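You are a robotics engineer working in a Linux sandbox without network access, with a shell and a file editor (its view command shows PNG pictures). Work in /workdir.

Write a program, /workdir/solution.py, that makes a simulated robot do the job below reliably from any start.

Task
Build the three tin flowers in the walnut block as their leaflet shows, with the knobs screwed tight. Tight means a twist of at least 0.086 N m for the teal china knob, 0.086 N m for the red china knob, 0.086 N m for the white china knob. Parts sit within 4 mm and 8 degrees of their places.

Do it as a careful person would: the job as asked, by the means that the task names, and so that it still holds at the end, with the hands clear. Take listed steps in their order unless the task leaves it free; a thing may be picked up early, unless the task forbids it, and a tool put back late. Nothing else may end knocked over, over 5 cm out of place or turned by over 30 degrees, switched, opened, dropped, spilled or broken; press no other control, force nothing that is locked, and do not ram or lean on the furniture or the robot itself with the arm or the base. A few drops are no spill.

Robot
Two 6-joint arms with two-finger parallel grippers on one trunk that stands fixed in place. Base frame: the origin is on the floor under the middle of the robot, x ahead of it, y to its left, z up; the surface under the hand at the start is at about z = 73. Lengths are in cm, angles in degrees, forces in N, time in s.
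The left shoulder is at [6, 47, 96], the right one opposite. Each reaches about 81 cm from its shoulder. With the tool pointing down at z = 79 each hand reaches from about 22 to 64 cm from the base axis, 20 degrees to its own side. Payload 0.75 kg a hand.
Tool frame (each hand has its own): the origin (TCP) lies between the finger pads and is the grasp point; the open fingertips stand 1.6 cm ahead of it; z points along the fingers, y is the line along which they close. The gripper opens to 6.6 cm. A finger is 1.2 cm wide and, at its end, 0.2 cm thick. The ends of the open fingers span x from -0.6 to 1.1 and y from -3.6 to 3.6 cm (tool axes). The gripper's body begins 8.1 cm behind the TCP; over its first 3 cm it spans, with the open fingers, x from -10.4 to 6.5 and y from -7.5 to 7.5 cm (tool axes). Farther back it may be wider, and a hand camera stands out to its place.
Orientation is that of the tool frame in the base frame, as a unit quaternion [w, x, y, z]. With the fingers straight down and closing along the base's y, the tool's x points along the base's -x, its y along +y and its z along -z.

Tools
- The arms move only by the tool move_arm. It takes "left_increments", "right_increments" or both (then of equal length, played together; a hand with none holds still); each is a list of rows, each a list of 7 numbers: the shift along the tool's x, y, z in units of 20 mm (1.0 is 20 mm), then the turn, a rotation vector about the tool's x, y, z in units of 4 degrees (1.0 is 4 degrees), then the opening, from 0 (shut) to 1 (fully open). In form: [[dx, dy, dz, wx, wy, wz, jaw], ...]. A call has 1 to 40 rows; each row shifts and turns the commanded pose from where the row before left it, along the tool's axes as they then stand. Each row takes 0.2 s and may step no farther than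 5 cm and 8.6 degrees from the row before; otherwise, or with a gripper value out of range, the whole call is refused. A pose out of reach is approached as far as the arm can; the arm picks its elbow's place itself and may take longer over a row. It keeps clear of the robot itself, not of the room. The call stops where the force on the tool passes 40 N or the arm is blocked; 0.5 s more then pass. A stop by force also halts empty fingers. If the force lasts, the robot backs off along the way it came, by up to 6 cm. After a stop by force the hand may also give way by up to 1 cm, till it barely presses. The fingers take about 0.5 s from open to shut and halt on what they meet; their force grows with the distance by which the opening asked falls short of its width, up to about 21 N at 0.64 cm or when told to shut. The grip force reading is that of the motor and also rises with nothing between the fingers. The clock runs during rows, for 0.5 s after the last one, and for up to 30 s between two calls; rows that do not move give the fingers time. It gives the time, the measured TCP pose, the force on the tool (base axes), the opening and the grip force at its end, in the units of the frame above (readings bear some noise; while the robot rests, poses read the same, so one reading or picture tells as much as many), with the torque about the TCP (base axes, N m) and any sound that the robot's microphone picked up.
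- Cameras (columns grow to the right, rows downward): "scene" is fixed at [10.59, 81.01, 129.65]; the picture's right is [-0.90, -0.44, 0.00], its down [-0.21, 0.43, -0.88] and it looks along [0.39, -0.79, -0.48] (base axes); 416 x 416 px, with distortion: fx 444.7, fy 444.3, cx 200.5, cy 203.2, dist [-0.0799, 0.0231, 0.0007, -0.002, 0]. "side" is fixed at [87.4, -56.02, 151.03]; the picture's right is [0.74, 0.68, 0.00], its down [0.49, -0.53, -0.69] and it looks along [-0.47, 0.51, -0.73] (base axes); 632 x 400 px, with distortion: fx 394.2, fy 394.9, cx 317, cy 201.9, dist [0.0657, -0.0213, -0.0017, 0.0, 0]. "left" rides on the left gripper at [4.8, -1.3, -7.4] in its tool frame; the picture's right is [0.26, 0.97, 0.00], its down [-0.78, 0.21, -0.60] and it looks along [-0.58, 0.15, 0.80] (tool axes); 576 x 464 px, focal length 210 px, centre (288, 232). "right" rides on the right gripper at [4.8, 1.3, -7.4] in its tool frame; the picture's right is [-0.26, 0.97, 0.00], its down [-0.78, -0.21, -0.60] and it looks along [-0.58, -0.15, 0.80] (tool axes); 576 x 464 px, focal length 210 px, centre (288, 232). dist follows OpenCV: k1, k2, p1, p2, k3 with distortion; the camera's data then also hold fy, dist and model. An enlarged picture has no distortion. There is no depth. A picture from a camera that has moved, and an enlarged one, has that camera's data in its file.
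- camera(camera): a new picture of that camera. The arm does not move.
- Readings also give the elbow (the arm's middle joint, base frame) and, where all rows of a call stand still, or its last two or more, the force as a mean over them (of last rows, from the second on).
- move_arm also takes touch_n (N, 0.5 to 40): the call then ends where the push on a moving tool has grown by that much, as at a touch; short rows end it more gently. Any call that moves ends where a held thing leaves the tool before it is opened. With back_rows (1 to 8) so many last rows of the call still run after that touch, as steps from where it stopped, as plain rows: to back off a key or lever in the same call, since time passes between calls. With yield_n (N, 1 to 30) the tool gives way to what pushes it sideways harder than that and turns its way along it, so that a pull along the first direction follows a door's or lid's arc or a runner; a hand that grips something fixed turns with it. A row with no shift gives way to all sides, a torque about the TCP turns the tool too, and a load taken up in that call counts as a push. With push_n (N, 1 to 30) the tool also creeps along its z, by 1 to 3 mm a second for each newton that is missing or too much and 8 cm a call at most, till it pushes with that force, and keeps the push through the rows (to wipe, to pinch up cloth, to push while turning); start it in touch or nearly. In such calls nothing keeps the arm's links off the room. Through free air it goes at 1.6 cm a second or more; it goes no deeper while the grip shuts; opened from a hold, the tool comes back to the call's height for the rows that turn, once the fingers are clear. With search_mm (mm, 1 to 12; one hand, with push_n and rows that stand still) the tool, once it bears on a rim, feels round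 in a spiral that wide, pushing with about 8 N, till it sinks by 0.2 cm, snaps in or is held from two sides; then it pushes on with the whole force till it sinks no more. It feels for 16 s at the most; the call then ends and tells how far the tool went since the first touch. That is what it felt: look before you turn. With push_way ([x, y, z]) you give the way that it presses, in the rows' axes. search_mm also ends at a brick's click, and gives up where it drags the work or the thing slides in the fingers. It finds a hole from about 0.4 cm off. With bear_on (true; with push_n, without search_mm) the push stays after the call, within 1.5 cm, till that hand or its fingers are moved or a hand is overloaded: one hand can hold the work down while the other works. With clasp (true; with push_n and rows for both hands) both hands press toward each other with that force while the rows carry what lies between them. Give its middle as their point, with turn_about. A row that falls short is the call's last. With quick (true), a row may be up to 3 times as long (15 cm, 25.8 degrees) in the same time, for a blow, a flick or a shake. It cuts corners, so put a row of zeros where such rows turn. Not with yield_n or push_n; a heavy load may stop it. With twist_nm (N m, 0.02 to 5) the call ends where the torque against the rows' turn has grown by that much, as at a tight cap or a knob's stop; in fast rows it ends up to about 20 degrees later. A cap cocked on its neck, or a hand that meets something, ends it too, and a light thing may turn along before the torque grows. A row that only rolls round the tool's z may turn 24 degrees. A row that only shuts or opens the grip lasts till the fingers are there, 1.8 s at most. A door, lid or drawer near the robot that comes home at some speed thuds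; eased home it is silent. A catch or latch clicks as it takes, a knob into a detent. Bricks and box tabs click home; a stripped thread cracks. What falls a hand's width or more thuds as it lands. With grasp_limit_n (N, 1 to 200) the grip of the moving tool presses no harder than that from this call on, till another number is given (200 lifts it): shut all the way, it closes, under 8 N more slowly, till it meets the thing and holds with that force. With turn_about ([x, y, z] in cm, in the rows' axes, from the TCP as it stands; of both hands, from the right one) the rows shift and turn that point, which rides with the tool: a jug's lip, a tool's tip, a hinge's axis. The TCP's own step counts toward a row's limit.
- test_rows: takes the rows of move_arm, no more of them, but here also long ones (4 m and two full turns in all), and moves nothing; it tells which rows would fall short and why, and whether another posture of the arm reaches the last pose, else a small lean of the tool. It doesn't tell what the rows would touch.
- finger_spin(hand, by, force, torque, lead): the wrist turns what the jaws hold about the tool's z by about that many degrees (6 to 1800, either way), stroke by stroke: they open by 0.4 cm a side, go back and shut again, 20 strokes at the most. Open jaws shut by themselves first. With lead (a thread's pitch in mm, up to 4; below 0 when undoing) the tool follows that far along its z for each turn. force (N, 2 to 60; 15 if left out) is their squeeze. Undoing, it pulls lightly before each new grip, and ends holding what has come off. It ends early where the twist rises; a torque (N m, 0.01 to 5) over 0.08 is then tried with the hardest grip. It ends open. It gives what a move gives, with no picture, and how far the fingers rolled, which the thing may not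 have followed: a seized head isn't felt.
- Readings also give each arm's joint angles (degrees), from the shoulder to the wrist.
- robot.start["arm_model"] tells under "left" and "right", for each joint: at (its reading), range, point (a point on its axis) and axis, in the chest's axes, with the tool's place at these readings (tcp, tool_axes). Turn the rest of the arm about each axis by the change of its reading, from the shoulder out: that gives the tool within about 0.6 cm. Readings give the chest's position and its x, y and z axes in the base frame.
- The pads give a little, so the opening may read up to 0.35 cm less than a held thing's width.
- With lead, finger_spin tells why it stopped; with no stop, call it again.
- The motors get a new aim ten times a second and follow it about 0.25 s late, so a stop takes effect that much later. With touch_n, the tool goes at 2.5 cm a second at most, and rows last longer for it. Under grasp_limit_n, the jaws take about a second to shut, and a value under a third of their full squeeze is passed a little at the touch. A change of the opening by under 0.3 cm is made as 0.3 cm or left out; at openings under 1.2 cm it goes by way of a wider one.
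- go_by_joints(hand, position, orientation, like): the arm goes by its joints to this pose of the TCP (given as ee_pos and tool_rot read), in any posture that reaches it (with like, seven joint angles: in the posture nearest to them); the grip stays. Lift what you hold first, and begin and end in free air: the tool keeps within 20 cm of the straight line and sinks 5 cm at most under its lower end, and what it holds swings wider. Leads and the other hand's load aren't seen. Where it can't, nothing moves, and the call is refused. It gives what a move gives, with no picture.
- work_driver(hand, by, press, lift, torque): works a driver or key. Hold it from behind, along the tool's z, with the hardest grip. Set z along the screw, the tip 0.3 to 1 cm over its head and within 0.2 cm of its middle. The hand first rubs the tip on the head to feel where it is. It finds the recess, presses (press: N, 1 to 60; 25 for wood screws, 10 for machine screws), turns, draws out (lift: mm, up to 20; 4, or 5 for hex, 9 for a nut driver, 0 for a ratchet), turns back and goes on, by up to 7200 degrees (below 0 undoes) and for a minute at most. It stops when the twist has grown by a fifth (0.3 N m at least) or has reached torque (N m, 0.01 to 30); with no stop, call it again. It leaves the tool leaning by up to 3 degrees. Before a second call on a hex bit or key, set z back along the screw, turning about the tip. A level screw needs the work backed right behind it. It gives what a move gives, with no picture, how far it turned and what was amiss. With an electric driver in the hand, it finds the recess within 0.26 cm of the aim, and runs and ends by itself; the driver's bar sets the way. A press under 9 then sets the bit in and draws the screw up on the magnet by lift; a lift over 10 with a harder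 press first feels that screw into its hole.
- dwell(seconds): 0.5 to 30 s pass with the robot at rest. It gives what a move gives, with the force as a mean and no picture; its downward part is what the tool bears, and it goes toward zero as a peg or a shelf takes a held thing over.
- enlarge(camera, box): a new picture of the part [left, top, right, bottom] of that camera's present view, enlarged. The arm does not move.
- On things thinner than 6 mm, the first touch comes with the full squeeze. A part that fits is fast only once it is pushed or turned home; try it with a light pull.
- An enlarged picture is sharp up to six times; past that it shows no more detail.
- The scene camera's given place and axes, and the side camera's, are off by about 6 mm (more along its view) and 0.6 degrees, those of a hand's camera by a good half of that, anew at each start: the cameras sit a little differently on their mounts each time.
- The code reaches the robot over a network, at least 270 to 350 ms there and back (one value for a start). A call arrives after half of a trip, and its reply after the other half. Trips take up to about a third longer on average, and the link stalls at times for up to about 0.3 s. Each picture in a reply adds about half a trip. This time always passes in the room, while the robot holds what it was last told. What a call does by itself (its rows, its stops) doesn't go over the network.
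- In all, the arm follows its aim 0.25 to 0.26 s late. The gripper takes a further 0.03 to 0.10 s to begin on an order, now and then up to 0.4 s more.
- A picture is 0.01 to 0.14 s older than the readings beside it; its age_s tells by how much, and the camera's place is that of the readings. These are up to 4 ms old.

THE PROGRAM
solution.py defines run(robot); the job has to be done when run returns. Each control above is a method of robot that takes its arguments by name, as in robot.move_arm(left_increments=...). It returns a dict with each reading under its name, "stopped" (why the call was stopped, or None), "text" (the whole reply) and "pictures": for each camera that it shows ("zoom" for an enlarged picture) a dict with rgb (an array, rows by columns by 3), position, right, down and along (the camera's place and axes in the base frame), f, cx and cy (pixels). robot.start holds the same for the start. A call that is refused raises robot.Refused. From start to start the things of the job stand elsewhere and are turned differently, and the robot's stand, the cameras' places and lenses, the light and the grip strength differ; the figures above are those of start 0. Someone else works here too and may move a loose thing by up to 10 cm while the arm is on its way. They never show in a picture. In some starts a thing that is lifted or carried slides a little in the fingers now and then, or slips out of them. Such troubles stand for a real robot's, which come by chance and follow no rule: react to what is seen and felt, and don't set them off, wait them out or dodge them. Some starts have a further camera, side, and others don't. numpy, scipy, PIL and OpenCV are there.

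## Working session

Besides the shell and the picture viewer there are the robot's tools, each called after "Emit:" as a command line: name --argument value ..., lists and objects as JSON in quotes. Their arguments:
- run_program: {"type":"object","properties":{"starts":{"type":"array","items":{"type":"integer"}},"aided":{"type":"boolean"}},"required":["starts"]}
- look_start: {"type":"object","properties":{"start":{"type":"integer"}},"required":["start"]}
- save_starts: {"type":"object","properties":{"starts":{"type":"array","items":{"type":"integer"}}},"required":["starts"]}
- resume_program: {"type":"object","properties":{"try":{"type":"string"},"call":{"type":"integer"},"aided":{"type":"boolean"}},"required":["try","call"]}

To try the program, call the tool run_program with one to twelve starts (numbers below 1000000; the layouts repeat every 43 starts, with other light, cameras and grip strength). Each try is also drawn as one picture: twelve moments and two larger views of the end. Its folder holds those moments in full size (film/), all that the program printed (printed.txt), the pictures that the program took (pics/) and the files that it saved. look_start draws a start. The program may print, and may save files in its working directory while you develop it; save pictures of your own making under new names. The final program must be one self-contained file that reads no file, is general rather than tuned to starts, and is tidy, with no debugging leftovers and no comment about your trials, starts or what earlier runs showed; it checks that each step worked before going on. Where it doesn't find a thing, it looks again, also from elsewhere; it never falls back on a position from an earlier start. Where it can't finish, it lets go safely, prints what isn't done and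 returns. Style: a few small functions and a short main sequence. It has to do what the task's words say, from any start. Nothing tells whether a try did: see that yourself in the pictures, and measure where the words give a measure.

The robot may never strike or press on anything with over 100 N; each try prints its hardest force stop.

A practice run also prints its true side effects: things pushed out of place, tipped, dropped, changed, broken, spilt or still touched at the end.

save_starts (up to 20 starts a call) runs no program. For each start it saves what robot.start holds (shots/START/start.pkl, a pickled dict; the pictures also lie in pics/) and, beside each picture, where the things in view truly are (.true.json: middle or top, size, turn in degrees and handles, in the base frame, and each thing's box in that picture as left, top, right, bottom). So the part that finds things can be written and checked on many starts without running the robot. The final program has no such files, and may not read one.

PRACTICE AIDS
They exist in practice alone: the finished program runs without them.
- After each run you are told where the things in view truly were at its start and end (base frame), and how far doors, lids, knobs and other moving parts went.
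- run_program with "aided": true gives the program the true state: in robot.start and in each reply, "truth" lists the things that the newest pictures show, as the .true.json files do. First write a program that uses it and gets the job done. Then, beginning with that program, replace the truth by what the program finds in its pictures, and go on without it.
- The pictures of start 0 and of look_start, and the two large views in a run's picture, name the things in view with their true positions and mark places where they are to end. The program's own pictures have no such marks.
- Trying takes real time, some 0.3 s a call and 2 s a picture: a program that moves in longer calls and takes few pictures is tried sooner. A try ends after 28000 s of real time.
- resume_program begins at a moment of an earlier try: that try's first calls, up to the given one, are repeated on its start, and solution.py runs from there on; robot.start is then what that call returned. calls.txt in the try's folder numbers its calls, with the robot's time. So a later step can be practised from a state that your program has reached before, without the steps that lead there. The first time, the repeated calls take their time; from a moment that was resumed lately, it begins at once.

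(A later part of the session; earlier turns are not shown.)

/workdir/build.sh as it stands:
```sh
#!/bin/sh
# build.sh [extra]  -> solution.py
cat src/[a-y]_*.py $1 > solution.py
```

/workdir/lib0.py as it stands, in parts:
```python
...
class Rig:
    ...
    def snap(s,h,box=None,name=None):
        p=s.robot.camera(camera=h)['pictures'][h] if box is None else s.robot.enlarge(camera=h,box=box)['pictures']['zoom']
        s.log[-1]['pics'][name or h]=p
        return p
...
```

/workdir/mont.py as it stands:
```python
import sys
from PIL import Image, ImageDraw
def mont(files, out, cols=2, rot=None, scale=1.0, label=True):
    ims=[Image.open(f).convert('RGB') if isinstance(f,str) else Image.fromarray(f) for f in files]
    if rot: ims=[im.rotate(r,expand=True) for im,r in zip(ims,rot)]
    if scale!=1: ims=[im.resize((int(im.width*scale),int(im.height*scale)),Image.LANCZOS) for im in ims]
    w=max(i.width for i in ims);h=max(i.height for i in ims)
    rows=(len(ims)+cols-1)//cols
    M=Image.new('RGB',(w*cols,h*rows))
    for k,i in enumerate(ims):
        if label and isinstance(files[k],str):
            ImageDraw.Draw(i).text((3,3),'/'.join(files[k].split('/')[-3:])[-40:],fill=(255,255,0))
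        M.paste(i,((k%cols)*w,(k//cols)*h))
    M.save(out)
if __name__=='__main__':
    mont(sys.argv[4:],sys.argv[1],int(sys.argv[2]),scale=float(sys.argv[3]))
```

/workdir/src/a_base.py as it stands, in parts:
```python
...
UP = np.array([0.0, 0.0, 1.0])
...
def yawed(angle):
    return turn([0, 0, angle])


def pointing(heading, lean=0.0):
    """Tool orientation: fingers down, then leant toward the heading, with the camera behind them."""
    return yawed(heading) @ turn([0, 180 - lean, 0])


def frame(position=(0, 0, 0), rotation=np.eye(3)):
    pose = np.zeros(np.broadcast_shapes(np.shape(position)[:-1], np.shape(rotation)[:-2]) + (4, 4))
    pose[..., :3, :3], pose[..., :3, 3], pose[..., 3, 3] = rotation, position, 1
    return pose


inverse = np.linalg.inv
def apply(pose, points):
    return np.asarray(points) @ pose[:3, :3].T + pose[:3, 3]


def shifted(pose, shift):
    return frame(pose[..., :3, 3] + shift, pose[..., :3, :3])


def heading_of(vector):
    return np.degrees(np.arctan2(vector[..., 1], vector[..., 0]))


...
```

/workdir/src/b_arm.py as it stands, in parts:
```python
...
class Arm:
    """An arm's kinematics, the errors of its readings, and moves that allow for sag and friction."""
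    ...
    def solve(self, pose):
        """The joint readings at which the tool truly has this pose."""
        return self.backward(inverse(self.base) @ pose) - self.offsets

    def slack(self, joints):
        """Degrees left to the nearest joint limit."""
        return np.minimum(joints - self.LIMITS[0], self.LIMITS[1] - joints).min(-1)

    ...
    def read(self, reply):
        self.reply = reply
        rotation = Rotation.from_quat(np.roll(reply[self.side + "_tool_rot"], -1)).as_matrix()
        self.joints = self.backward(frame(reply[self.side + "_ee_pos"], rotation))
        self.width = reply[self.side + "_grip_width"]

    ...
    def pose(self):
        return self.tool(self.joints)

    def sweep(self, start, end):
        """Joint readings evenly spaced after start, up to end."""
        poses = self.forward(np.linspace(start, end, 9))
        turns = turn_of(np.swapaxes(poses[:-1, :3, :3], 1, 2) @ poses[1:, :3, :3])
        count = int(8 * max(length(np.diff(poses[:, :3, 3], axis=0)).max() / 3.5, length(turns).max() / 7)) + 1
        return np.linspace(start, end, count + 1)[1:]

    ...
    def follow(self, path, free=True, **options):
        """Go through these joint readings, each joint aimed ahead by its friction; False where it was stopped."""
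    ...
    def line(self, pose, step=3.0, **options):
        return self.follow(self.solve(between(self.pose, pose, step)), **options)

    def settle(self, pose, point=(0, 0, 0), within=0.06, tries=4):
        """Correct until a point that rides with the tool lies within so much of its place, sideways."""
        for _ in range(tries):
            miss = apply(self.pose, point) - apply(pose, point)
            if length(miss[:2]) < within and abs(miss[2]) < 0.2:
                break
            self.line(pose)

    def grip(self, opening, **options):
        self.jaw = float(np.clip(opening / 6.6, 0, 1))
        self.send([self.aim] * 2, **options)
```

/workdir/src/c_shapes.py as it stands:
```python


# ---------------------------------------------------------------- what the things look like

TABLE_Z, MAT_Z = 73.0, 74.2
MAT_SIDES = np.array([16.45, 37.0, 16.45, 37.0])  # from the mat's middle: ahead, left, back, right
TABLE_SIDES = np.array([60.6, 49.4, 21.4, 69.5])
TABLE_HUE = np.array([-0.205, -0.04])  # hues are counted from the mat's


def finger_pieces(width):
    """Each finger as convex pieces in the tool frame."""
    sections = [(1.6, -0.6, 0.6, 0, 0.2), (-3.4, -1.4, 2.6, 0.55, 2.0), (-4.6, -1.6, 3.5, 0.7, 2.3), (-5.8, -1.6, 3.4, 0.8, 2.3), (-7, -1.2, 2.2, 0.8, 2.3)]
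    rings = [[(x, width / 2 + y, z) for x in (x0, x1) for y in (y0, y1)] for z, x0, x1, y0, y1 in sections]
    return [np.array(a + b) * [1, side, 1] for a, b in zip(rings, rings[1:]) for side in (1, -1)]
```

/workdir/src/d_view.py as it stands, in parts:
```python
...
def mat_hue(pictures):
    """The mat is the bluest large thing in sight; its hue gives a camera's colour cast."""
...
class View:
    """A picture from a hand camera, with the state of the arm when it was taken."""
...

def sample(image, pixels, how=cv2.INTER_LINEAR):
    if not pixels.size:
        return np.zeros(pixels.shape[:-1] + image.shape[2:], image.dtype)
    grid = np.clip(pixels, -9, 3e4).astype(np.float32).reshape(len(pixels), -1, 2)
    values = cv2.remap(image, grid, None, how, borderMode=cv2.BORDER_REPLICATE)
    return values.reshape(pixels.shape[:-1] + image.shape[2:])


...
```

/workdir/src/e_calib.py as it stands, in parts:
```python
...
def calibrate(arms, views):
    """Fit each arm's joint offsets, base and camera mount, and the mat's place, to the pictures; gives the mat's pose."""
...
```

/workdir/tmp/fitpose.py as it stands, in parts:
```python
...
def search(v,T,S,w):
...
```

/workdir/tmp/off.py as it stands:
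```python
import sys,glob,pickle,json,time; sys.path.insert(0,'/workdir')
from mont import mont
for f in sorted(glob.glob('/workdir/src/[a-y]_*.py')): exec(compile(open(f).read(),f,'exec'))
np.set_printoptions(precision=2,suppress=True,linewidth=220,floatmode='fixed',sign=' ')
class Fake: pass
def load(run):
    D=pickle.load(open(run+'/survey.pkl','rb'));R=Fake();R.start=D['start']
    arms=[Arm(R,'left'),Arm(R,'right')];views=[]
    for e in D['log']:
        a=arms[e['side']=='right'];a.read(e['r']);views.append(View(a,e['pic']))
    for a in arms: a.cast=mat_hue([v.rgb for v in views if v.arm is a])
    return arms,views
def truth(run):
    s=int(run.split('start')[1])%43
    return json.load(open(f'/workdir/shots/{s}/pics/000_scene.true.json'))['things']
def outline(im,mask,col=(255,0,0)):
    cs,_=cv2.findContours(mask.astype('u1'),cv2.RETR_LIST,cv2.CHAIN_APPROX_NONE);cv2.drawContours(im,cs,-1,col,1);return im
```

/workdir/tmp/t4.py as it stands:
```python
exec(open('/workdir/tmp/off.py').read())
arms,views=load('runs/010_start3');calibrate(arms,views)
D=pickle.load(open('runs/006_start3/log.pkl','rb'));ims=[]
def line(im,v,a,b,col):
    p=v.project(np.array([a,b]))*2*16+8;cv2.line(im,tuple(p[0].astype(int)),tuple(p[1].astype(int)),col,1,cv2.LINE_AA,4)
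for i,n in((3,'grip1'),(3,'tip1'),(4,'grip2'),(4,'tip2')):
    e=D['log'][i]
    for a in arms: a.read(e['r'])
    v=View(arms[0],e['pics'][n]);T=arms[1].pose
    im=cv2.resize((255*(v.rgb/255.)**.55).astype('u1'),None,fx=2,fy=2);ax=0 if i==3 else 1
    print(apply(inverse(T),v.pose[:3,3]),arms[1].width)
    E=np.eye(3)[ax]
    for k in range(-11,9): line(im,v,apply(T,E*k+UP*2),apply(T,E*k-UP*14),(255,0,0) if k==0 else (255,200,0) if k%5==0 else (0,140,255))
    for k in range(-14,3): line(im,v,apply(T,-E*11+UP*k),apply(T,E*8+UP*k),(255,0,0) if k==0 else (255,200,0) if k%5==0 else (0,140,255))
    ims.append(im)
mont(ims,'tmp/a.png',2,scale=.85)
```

View /workdir/tmp/a.png

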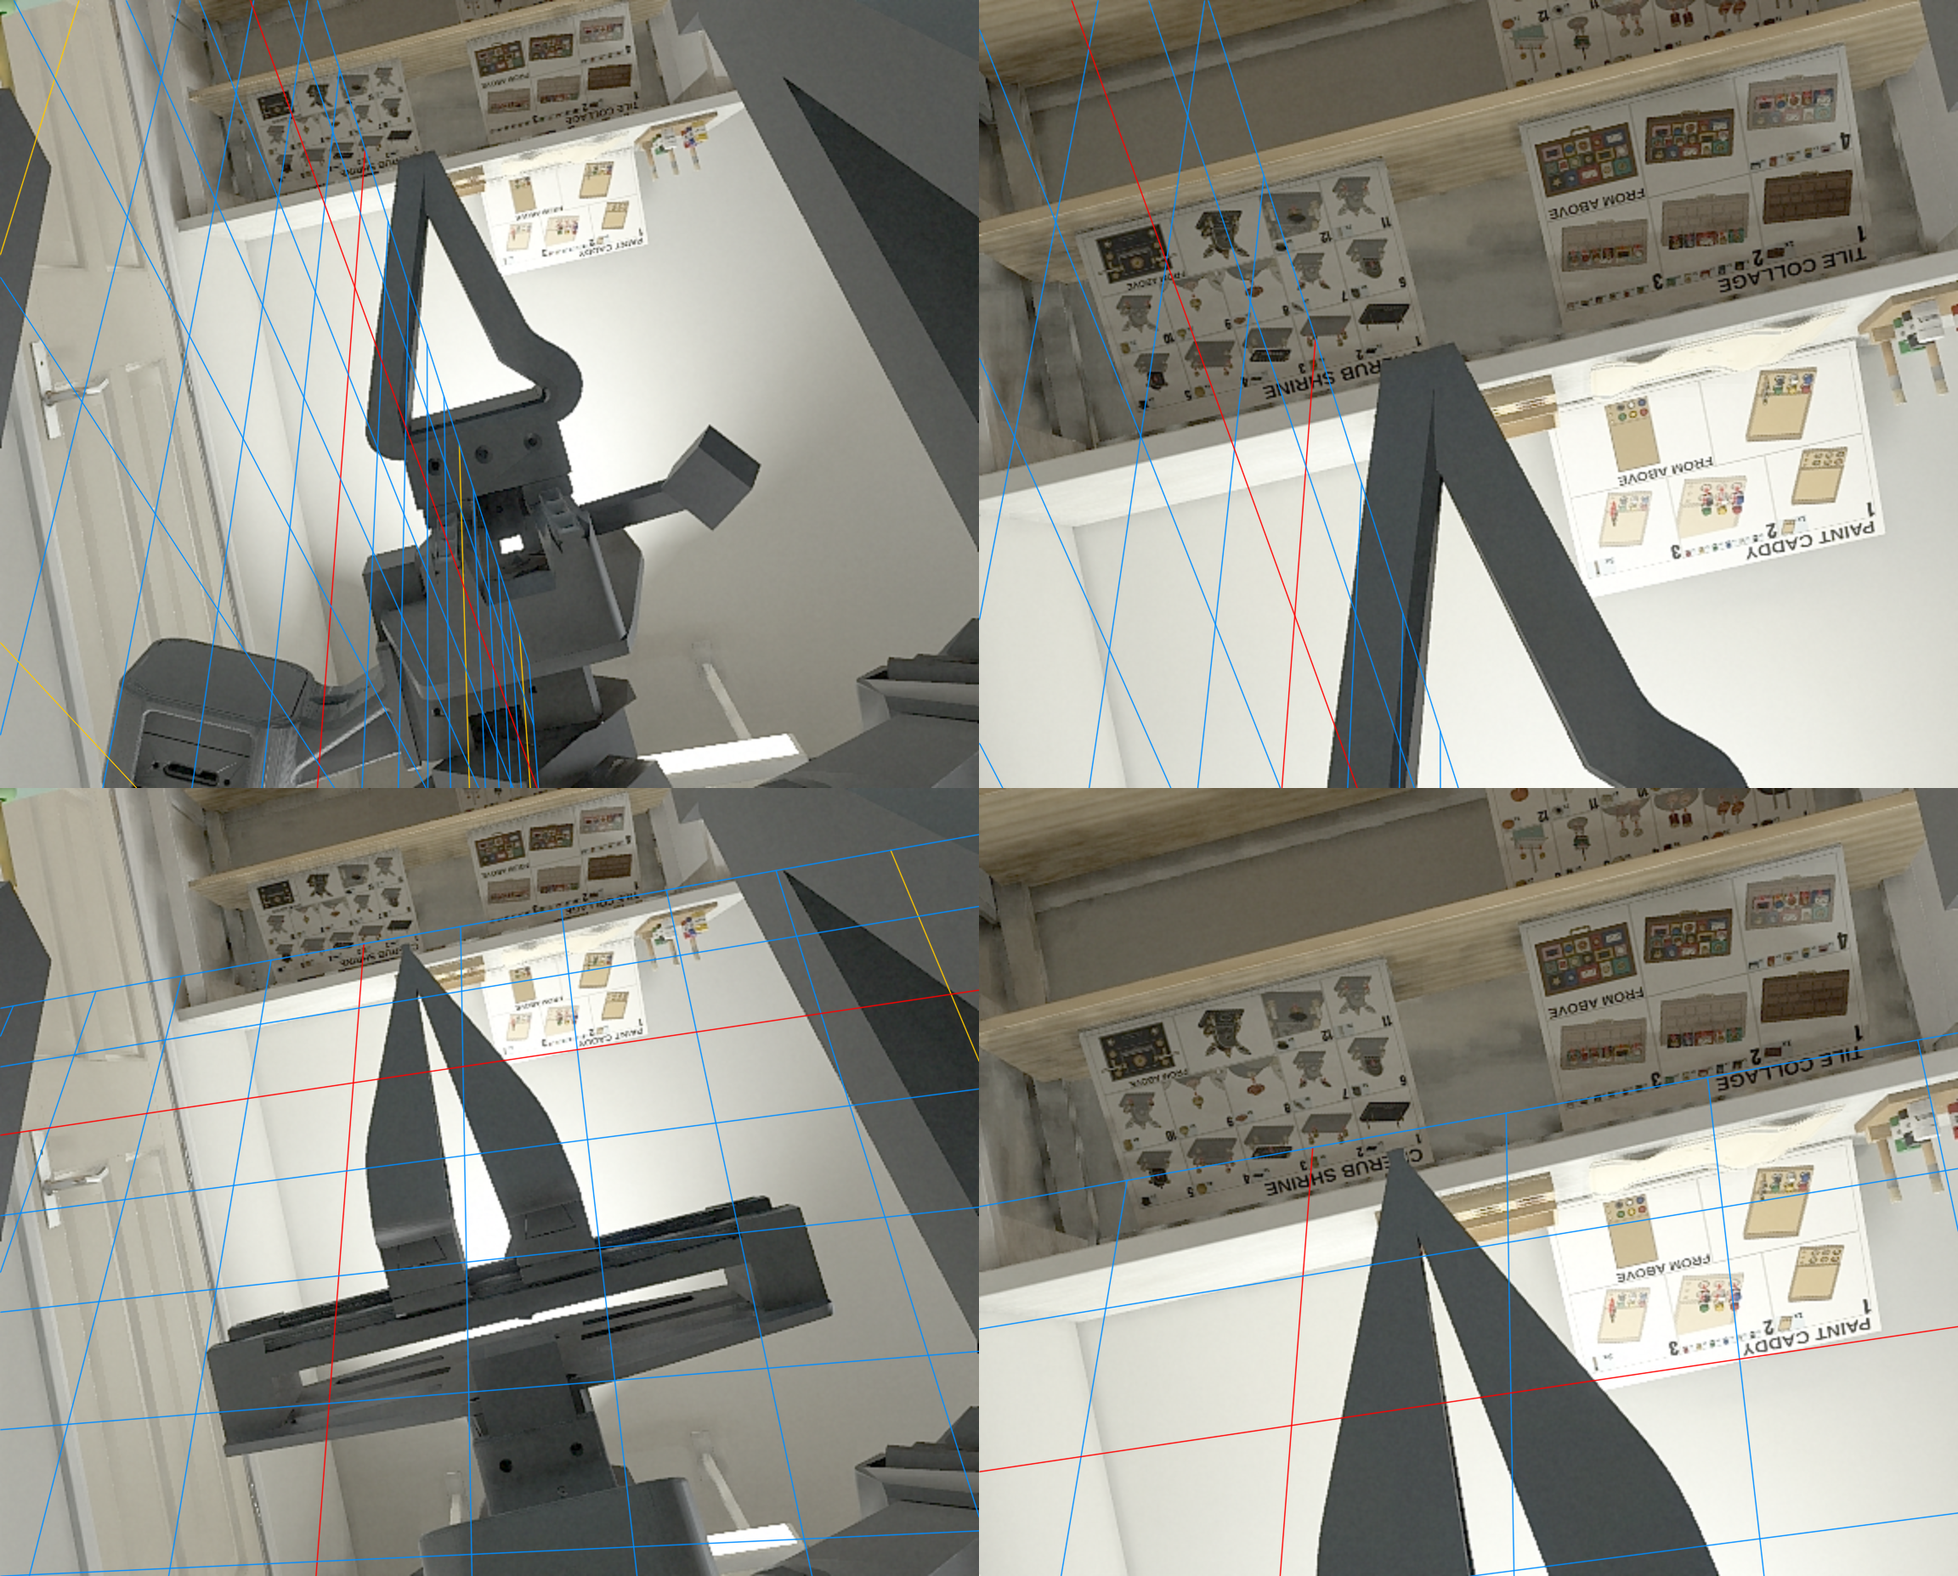

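```bash
cd /workdir && sed -i 's/View(arms\[0\],e\[.pics.\]\[n\]);T=arms\[1\].pose/View(arms[1],e["pics"][n]);T=arms[0].pose/; s/arms\[1\].width/arms[0].width/' tmp/t4.py && python3 tmp/t4.py
```

```text
[  0.12 -28.86  -2.64] 0.0
[  0.11 -28.86  -2.66] 0.0
[-28.81  -0.31  -2.80] 0.0
[-28.81  -0.31  -2.81] 0.0
```

View /workdir/tmp/a.png

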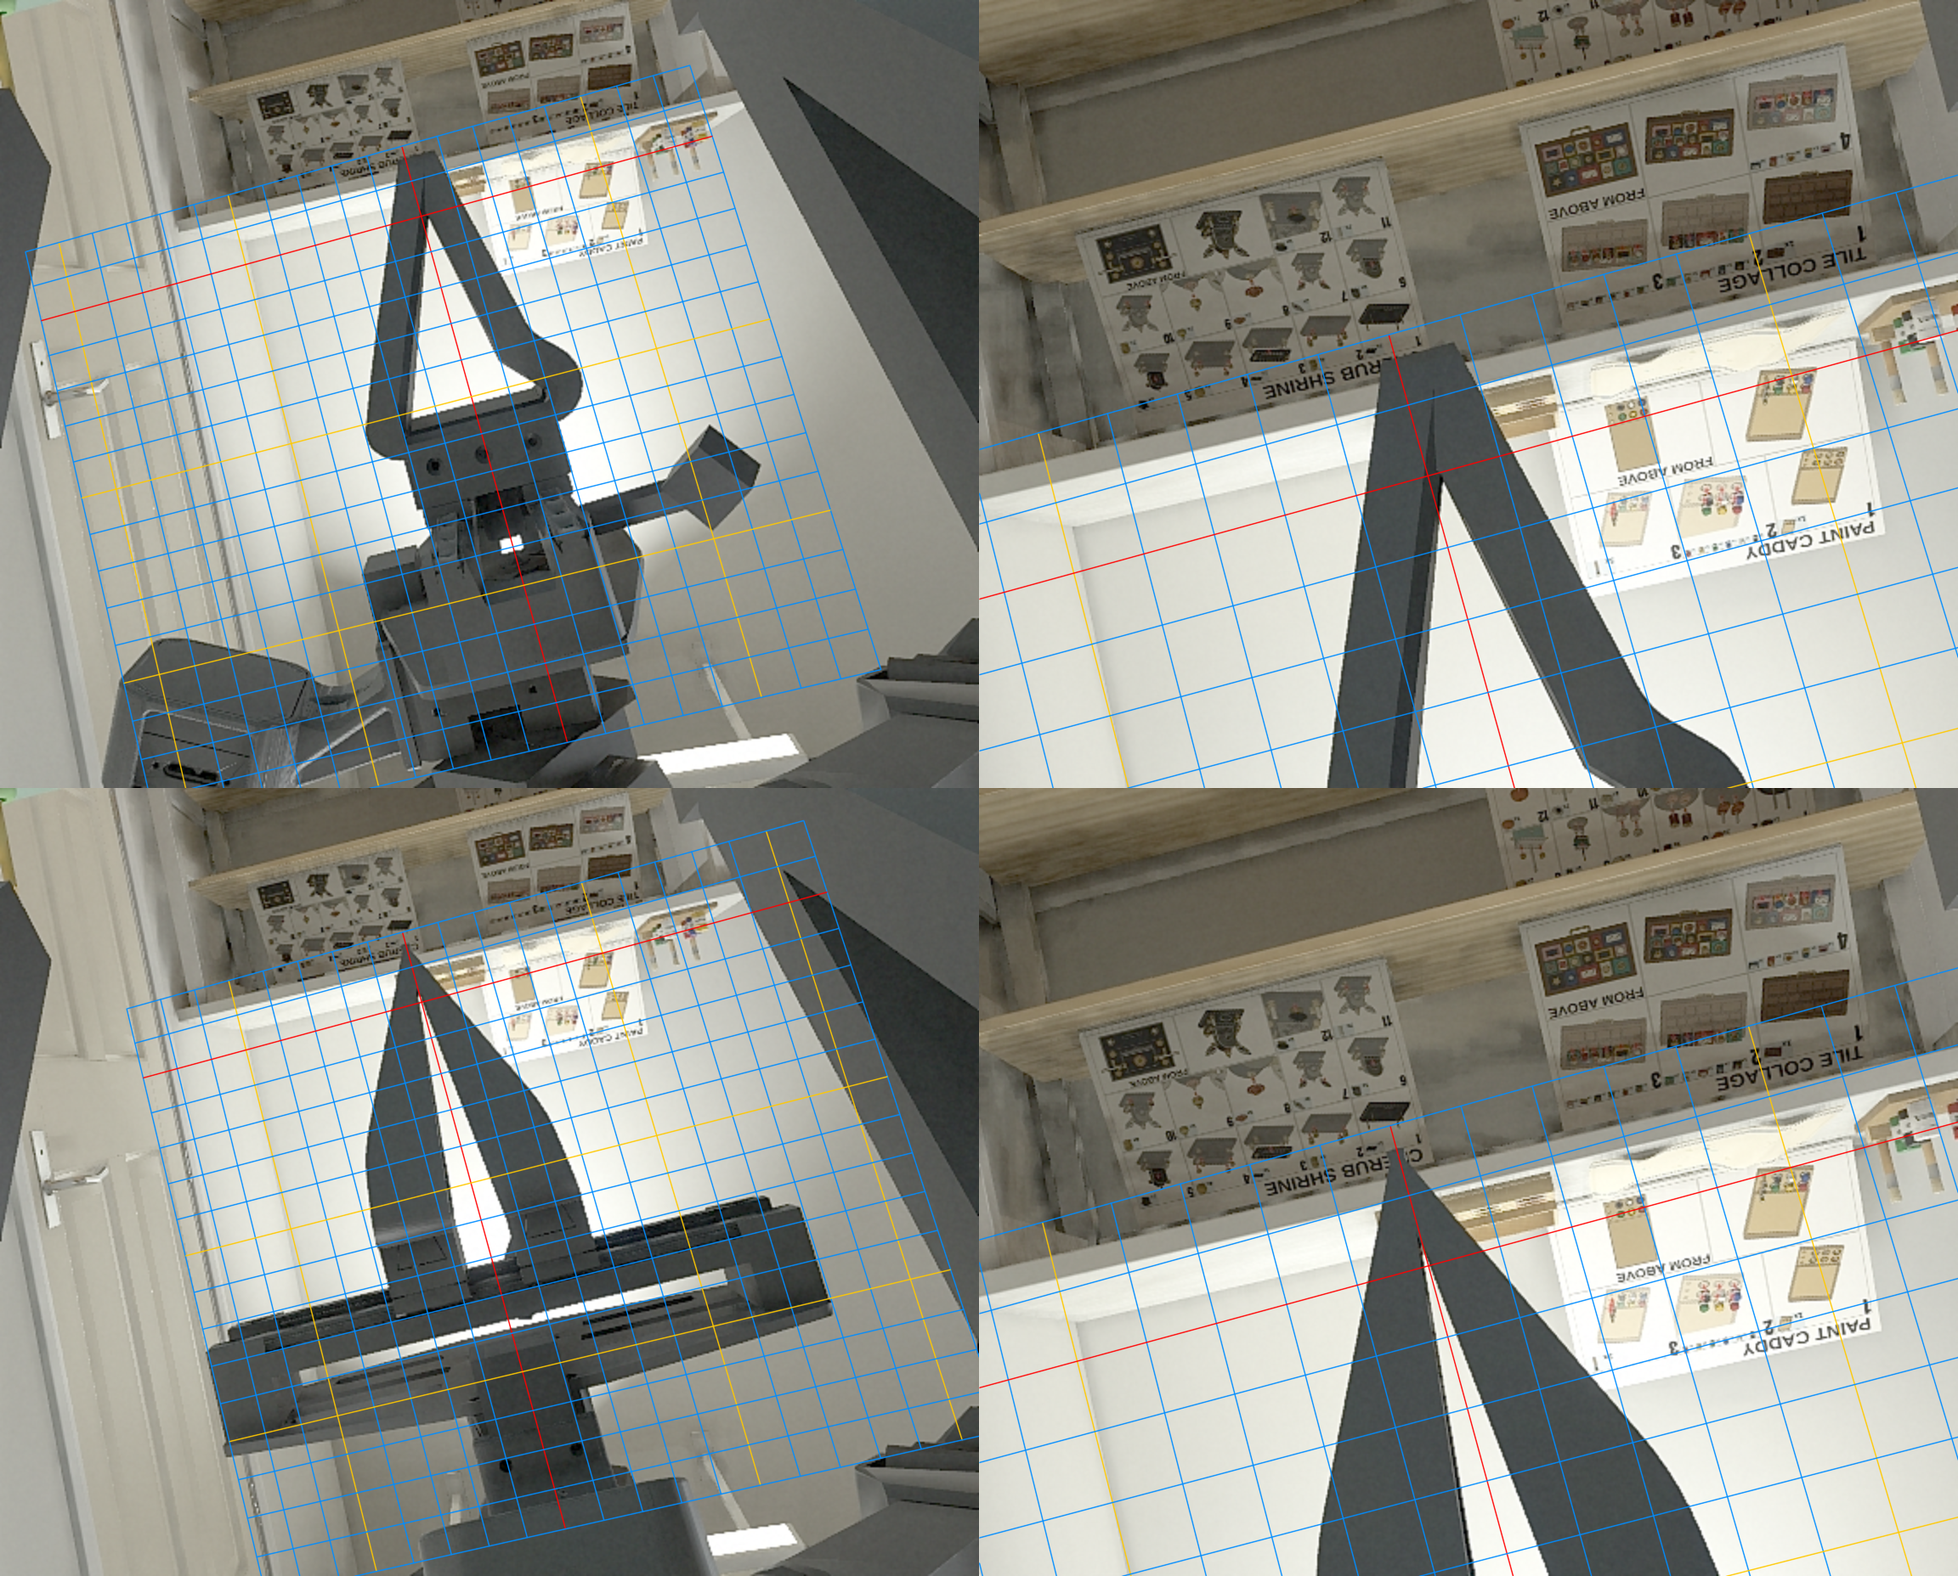

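```bash
cd /workdir
python3 - <<'E'
p='src/c_shapes.py';s=open(p).read()
a=s.index('    sections =');b=s.index('    rings =')
s=s[:a]+'''    sections = [(1.62, -0.25, 0.8, -0.12, 0.12), (-3.7, -2.4, 1.9, 0.45, 2.4), (-5.3, -2.95, 2.9, 0.6, 2.5),
                (-6.2, -2.7, 2.6, 0.7, 2.5), (-8.5, -2.1, 2.1, 0.7, 2.5)]
'''+s[b:]
open(p,'w').write(s)
p='src/d_view.py';s=open(p).read()
a=s.index('def sample')
s=s[:a]+'''def snap(arm):
    arm.full = View(arm, arm.robot.camera(camera=arm.side)["pictures"][arm.side])
    return arm.full


def zoom(arm, points, margin=1.0):
    """An enlarged picture that takes in these points and so many cm around them."""
    whole = arm.full
    local = apply(inverse(arm.pose @ whole.in_tool @ arm.mount), points)
    depths = np.maximum(local[:, 2:], 2)
    low, high = (pick((local[:, :2] + shift) / depths, 0) * whole.focal + whole.centre
                 for pick, shift in ((np.min, -margin), (np.max, margin)))
    half = whole.size / 2 * np.clip(np.max((high - low) / whole.size), 1 / 6, 0.9)
    middle = np.clip((low + high) / 2, half, whole.size - half)
    box = [int(edge) for edge in np.r_[middle - half, middle + half].round()]
    return View(arm, arm.robot.enlarge(camera=arm.side, box=box)["pictures"]["zoom"])


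'''+s[a:]
open(p,'w').write(s)
E
cat > exp/common.py <<'E'

import pickle
np.set_printoptions(precision=2,suppress=True,linewidth=200)
SURVEY=[(30,15,104,0,0),(42,14,101,-45,8),(46,24,99,10,12),(44,36,103,60,-5),(30,36,98,-20,-5),(40,32,103,-150,-5),(38,26,97,-90,12),(34,16,95,-50,-15),(44,8,96,-10,20)]
LOG={}
def keep(name,v):
    LOG[name]=dict(rgb=v.rgb,pose=v.pose,tool=v.tool,focal=v.focal,centre=v.centre,width=v.width,cast=v.arm.cast,side=v.arm.side);pickle.dump(LOG,open('views.pkl','wb'));return v
def park(arm): arm.follow(arm.sweep(arm.joints,arm.solve(frame([26,arm.sign*42,104],pointing(0)))))
def setup(robot):
    arms=[Arm(robot,'left'),Arm(robot,'right')];views=[]
    for arm in arms:
        s=arm.sign
        for x,y,z,h,l in SURVEY:
            arm.follow(arm.sweep(arm.joints,arm.solve(frame([x,s*y,z],pointing(s*h,l)))));views.append(snap(arm))
        arm.cast=mat_hue([v.rgb for v in views[-9:]]);park(arm)
    mat=calibrate(arms,views)
    pickle.dump(dict(mat=mat,arms=[{k:x for k,x in a.__dict__.items() if k not in('robot','reply','full')} for a in arms],full=[{k:x for k,x in a.full.__dict__.items() if k!='arm'} for a in arms]),open('calib.pkl','wb'))
    return arms,mat
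def restore(robot,run):
    D=pickle.load(open(f'/workdir/runs/{run}/calib.pkl','rb'));arms=[]
    for d,f in zip(D['arms'],D['full']):
        a=Arm.__new__(Arm);a.__dict__.update(d);a.robot=robot;a.read(robot.start);a.full=View.__new__(View);a.full.__dict__.update(f,arm=a);arms.append(a)
    return arms,D['mat']
def true_things(start,mat):
    import json
    T=json.load(open(f'/workdir/shots/{start}/pics/000_scene.true.json'))['things']
    t=[t for t in T if t['name']=='tall stem'][0]
    G=mat@frame([12,24.5,0])@inverse(frame([*t['centre'][:2],MAT_Z],yawed(t['yaw']+90)))
    return [(t['name'],G@frame([*t['centre'][:2],t['foot_top_z'][0]],yawed(t['yaw']))) for t in T]
def go(arm,pose,z=97):
    if arm.pose[2,3]<z-1: arm.line(shifted(arm.pose,UP*(z-arm.pose[2,3])))
    top=shifted(pose,UP*max(0,z-pose[2,3]));q=arm.solve(top);assert arm.slack(q)>-3,(q,pose)
    arm.follow(arm.sweep(arm.joints,q))
    if pose[2,3]<z: arm.line(pose)
def state(arm,tag=''):
    r=arm.reply;s=arm.side;print(tag,'pos',arm.pose[:3,3],'w',arm.width,'grip',r[s+'_finger_force'],'F',r[s+'_force'],'M',r[s+'_torque'],r['stopped'] or '',flush=True)
E
cat > exp/show.py <<'E'
def run(robot):
    arms,mat=setup(robot);T=true_things(3,mat);L,R=arms
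    jobs=[(L,12,'sleeve',2.2,1.0,90),(L,8,'long',6.4,1.6,0),(L,3,'short',3.2,1.6,0),(L,1,'stem',11,2.5,0),(R,13,'tin',1.3,1.0,0),(R,14,'pinion',1.2,1.0,0),(R,15,'knob',2.2,1.4,0)]
    for arm,k,name,h,deep,rel in jobs:
        other=R if arm is L else L;P=T[k][1];print('==',T[k][0]);s=arm.sign
        head=heading_of(P[:3,0]) if name=='sleeve' else -20*s
        g=frame(P[:3,3]+UP*(h-deep+1.62),pointing(head));pts=P[:3,3]+np.outer([0,h],UP);m=3.5 if name in('sleeve','tin') else 2
        go(arm,shifted(g,UP*9));keep(name+'_far',zoom(arm,pts,m))
        arm.line(shifted(g,UP*(deep+.8)));keep(name+'_near',zoom(arm,pts,m))
        arm.line(g);arm.settle(g);state(arm,'at');arm.grip(0);state(arm,'shut');arm.grip(0);state(arm,'shut');rel=inverse(arm.pose)
        loc=apply(rel,pts);keep(name+'_shut',zoom(arm,pts,m));LOG[name+'_rel']=rel@P
        arm.line(shifted(g,UP*5));state(arm,'up');keep(name+'_held',zoom(arm,apply(arm.pose,loc),m))
        show=frame([40,s*6,100+h/2],pointing(-s*30));go(arm,show,z=99);c=apply(arm.pose,loc).mean(0)
        O=frame(c-yawed(s*100)@[14,0,0]+UP*1,pointing(s*100,70));q=other.solve(O);print(q)
        other.follow(other.sweep(other.joints,q))
        for i,(hd,ln) in enumerate(((10,0),(-80,0),(-80,45))):
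            arm.follow(arm.sweep(arm.joints,arm.solve(frame(show[:3,3],pointing(s*hd,ln)))))
            keep(f'{name}_side{i}',zoom(other,apply(arm.pose,loc),m));LOG[f'{name}_side{i}']['holder']=arm.pose
        park(other);go(arm,shifted(g,UP*4),z=99);keep(name+'_back',zoom(arm,apply(arm.pose,loc),m));state(arm,'back')
        arm.settle(shifted(g,UP*3));arm.line(shifted(g,UP*.1));state(arm,'down');arm.grip(6.6);arm.line(shifted(g,UP*8));keep(name+'_left',zoom(arm,pts,m))
        if name in('stem','knob'): go(arm,shifted(g,UP*14));park(arm)
E
cat exp/common.py exp/show.py > tmp/x.py; ./build.sh tmp/x.py; python3 -c "import solution"
```

```text
(no output)
```

Emit:
run_program --starts '[3]'

```text
start 3: the program crashed; ended at 306 s after 153 calls; force stops 1, the hardest at 42 N; side effects: flowers stem0 is still touched; picture: runs/011_start3/film.png
truly, at the start (base frame, cm): walnut block middle [47.5, 0.0, 76.1], turned -90.0 degrees; middle stem middle [56.0, 31.0, 79.7], turned -90.0 degrees; leaf sleeve middle [43.0, 20.5, 75.3], turned 106.0 degrees; short green spindle middle [57.9, 36.3, 75.8], turned 104.0 degrees; copper tart tin middle [57.2, -20.4, 74.8], turned -151.0 degrees; dark pinion middle [35.9, -3.1, 74.8], turned -168.0 degrees; tall stem middle [56.0, 24.5, 81.3], turned -90.0 degrees; leaf sleeve middle [40.4, 33.7, 75.3], turned 157.0 degrees; long green spindle middle [33.3, 35.4, 77.4], turned -15.0 degrees; silver tart tin middle [56.7, -34.9, 74.8], turned -32.0 degrees; dark pinion middle [59.4, -11.1, 74.8], turned 89.0 degrees; short stem middle [56.0, 18.0, 78.1], turned -90.0 degrees; leaf sleeve middle [32.5, 11.6, 75.3], turned 33.0 degrees; brass tart tin middle [46.5, -36.5, 74.8], turned -95.0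 degrees; dark pinion middle [38.5, -36.1, 74.8], turned 104.0 degrees; teal china knob middle [28.9, -10.9, 75.3], turned 10.0 degrees
truly, at the end (base frame, cm): walnut block middle [47.5, 0.0, 76.1], turned -90.0 degrees; middle stem middle [55.9, 31.1, 94.2], turned -90.0 degrees; leaf sleeve middle [43.0, 20.5, 75.3], turned 106.0 degrees; short green spindle middle [51.2, 43.3, 74.0], turned -72.0 degrees; copper tart tin middle [57.2, -20.4, 74.8], turned -151.0 degrees; dark pinion middle [35.9, -3.1, 74.8], turned -168.0 degrees; tall stem middle [56.0, 24.5, 81.3], turned -90.0 degrees; leaf sleeve middle [40.4, 33.7, 75.3], turned 157.0 degrees; long green spindle middle [33.1, 35.4, 77.4], turned -14.0 degrees; silver tart tin middle [56.7, -34.9, 74.8], turned -32.0 degrees; dark pinion middle [59.4, -11.1, 74.8], turned 89.0 degrees; short stem middle [56.0, 18.0, 78.1], turned -90.0 degrees; leaf sleeve middle [32.5, 11.5, 75.3], turned 33.0 degrees; brass tart tin middle [46.5, -36.5, 74.8], turned -95.0 degrees; dark pinion middle [38.5, -36.1, 74.8], turned 104.0 degrees; teal china knob middle [28.9, -10.9, 75.3], turned 10.0 degrees
 [0.2, 0.09, -0.04] 
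== long green spindle
at pos [33.26 35.52 80.51] w 6.6 grip 0.0 F [0.9, -1.0, -2.9] M [-0.03, -0.16, -0.03] 
shut pos [33.27 35.52 80.52] w 1.68 grip 32.6 F [-0.1, -0.4, 0.5] M [-0.05, -0.17, 0.01] 
shut pos [33.27 35.52 80.53] w 1.68 grip 33.0 F [0.5, -0.6, -0.8] M [-0.07, -0.17, -0.02] 
up pos [33.16 35.51 85.68] w 1.68 grip 33.4 F [-1.7, 0.1, -0.7] M [0.1, 0.23, -0.01] 
[  27.1    23.59   91.73   79.47   65.58 -110.19]
back pos [33.3  35.49 84.64] w 1.68 grip 33.2 F [6.2, -1.1, -1.0] M [0.08, 0.42, 0.0] 
down pos [33.08 35.53 80.61] w 1.68 grip 33.1 F [-4.3, 2.2, -2.9] M [-0.06, -0.2, -0.01] 
== short green spindle
at pos [58.86 36.03 79.84] w 6.6 grip 0.0 F [-16.8, 4.4, 29.4] M [-1.47, 0.17, -0.05] 
shut pos [58.53 34.97 79.67] w 0.0 grip 25.8 F [-1.8, -4.6, 31.9] M [-0.47, 0.3, -0.01] 
shut pos [58.54 34.98 79.67] w 0.0 grip 25.3 F [-2.7, -5.8, 31.1] M [-0.42, 0.28, -0.03] 
up pos [56.65 36.86 78.92] w 0.0 grip 25.7 F [-0.5, 0.8, 4.7] M [0.02, 0.03, -0.01] 
[  29.4    26.19   93.01   82.1    62.83 -113.97]
back pos [57.78 36.37 81.45] w 0.0 grip 25.7 F [0.6, -1.5, -0.4] M [0.1, 0.12, 0.0] 
down pos [58.22 36.38 79.13] w 0.0 grip 25.5 F [-16.7, 3.0, 11.4] M [0.01, 0.09, -0.02] 
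== middle stem
at pos [55.96 31.17 84.38] w 6.56 grip 0.1 F [-17.8, 3.5, -2.3] M [-0.14, -0.41, 0.1] 
shut pos [55.99 31.16 84.41] w 0.48 grip 32.7 F [-11.0, 3.1, 0.1] M [-0.1, -0.16, 0.02] 
shut pos [56.01 31.15 84.42] w 0.48 grip 33.0 F [-9.2, 3.2, 0.0] M [-0.09, -0.17, 0.05] 
up pos [55.82 31.18 88.82] w 0.48 grip 32.9 F [-6.6, 2.8, -4.1] M [-0.17, -0.17, 0.01] 
Traceback (most recent call last):
  File "solution.py", line 453, in run
    show=frame([40,s*6,100+h/2],pointing(-s*30));go(arm,show,z=99);c=apply(arm.pose,loc).mean(0)
                                                 ~~^^^^^^^^^^^^^^^
  File "solution.py", line 436, in go
    top=shifted(pose,UP*max(0,z-pose[2,3]));q=arm.solve(top);assert arm.slack(q)>-3,(q,pose)
                                                                    ^^^^^^^^^^^^^^^
AssertionError: (array([-49.11,  49.69,  11.26,  -3.14, 118.95, -21.08]), array([[ -0.87,   0.5 ,   0.  ,  40.  ],
       [  0.5 ,   0.87,  -0.  ,   6.  ],
       [ -0.  ,   0.  ,  -1.  , 105.5 ],
       [  0.  ,   0.  ,   0.  ,   1.  ]]))
```

```bash
cd /workdir && cat > tmp/vv.py <<'E'
import sys; sys.path.insert(0,'/workdir')
import pickle,re,cv2
from mont import mont
D=pickle.load(open(sys.argv[1]+'/views.pkl','rb'));ims=[]
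for k,v in D.items():
    if isinstance(v,dict) and re.search(sys.argv[2],k):
        im=v['rgb'].copy();cv2.putText(im,k,(5,20),0,.7,(255,255,0),2);ims.append(im)
mont(ims,'tmp/a.png',int(sys.argv[3]),scale=float(sys.argv[4]))
E
python3 tmp/vv.py runs/011_start3 'sleeve|long_(near|held|side)|short_(far|near)|stem' 5 0.7; head -12 runs/011_start3/printed.txt
```

```text
== leaf sleeve
at pos [32.49 11.74 77.05] w 6.6 grip 0.0 F [-2.7, 2.8, -0.7] M [0.09, 0.12, 0.08] 
shut pos [32.51 11.72 77.06] w 1.48 grip 33.3 F [1.4, -2.2, -0.6] M [0.36, 0.18, -0.02] 
shut pos [32.5  11.71 77.07] w 1.48 grip 32.8 F [1.0, -1.2, 0.4] M [0.35, 0.2, -0.03] 
up pos [32.39 11.73 81.81] w 1.48 grip 33.6 F [-0.1, 0.9, -3.7] M [-0.18, -0.21, 0.07] 
[  27.11   24.28   92.45   80.08   65.29 -111.7 ]
back pos [32.47 11.56 81.05] w 1.48 grip 33.1 F [3.7, -5.2, -0.2] M [0.24, 0.15, -0.06] 
down pos [32.45 11.74 77.21] w 1.48 grip 32.6 F [-2.3, 1.1, -0.7] M [0.2, 0.09, -0.04] 
== long green spindle
at pos [33.26 35.52 80.51] w 6.6 grip 0.0 F [0.9, -1.0, -2.9] M [-0.03, -0.16, -0.03] 
shut pos [33.27 35.52 80.52] w 1.68 grip 32.6 F [-0.1, -0.4, 0.5] M [-0.05, -0.17, 0.01] 
shut pos [33.27 35.52 80.53] w 1.68 grip 33.0 F [0.5, -0.6, -0.8] M [-0.07, -0.17, -0.02] 
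```

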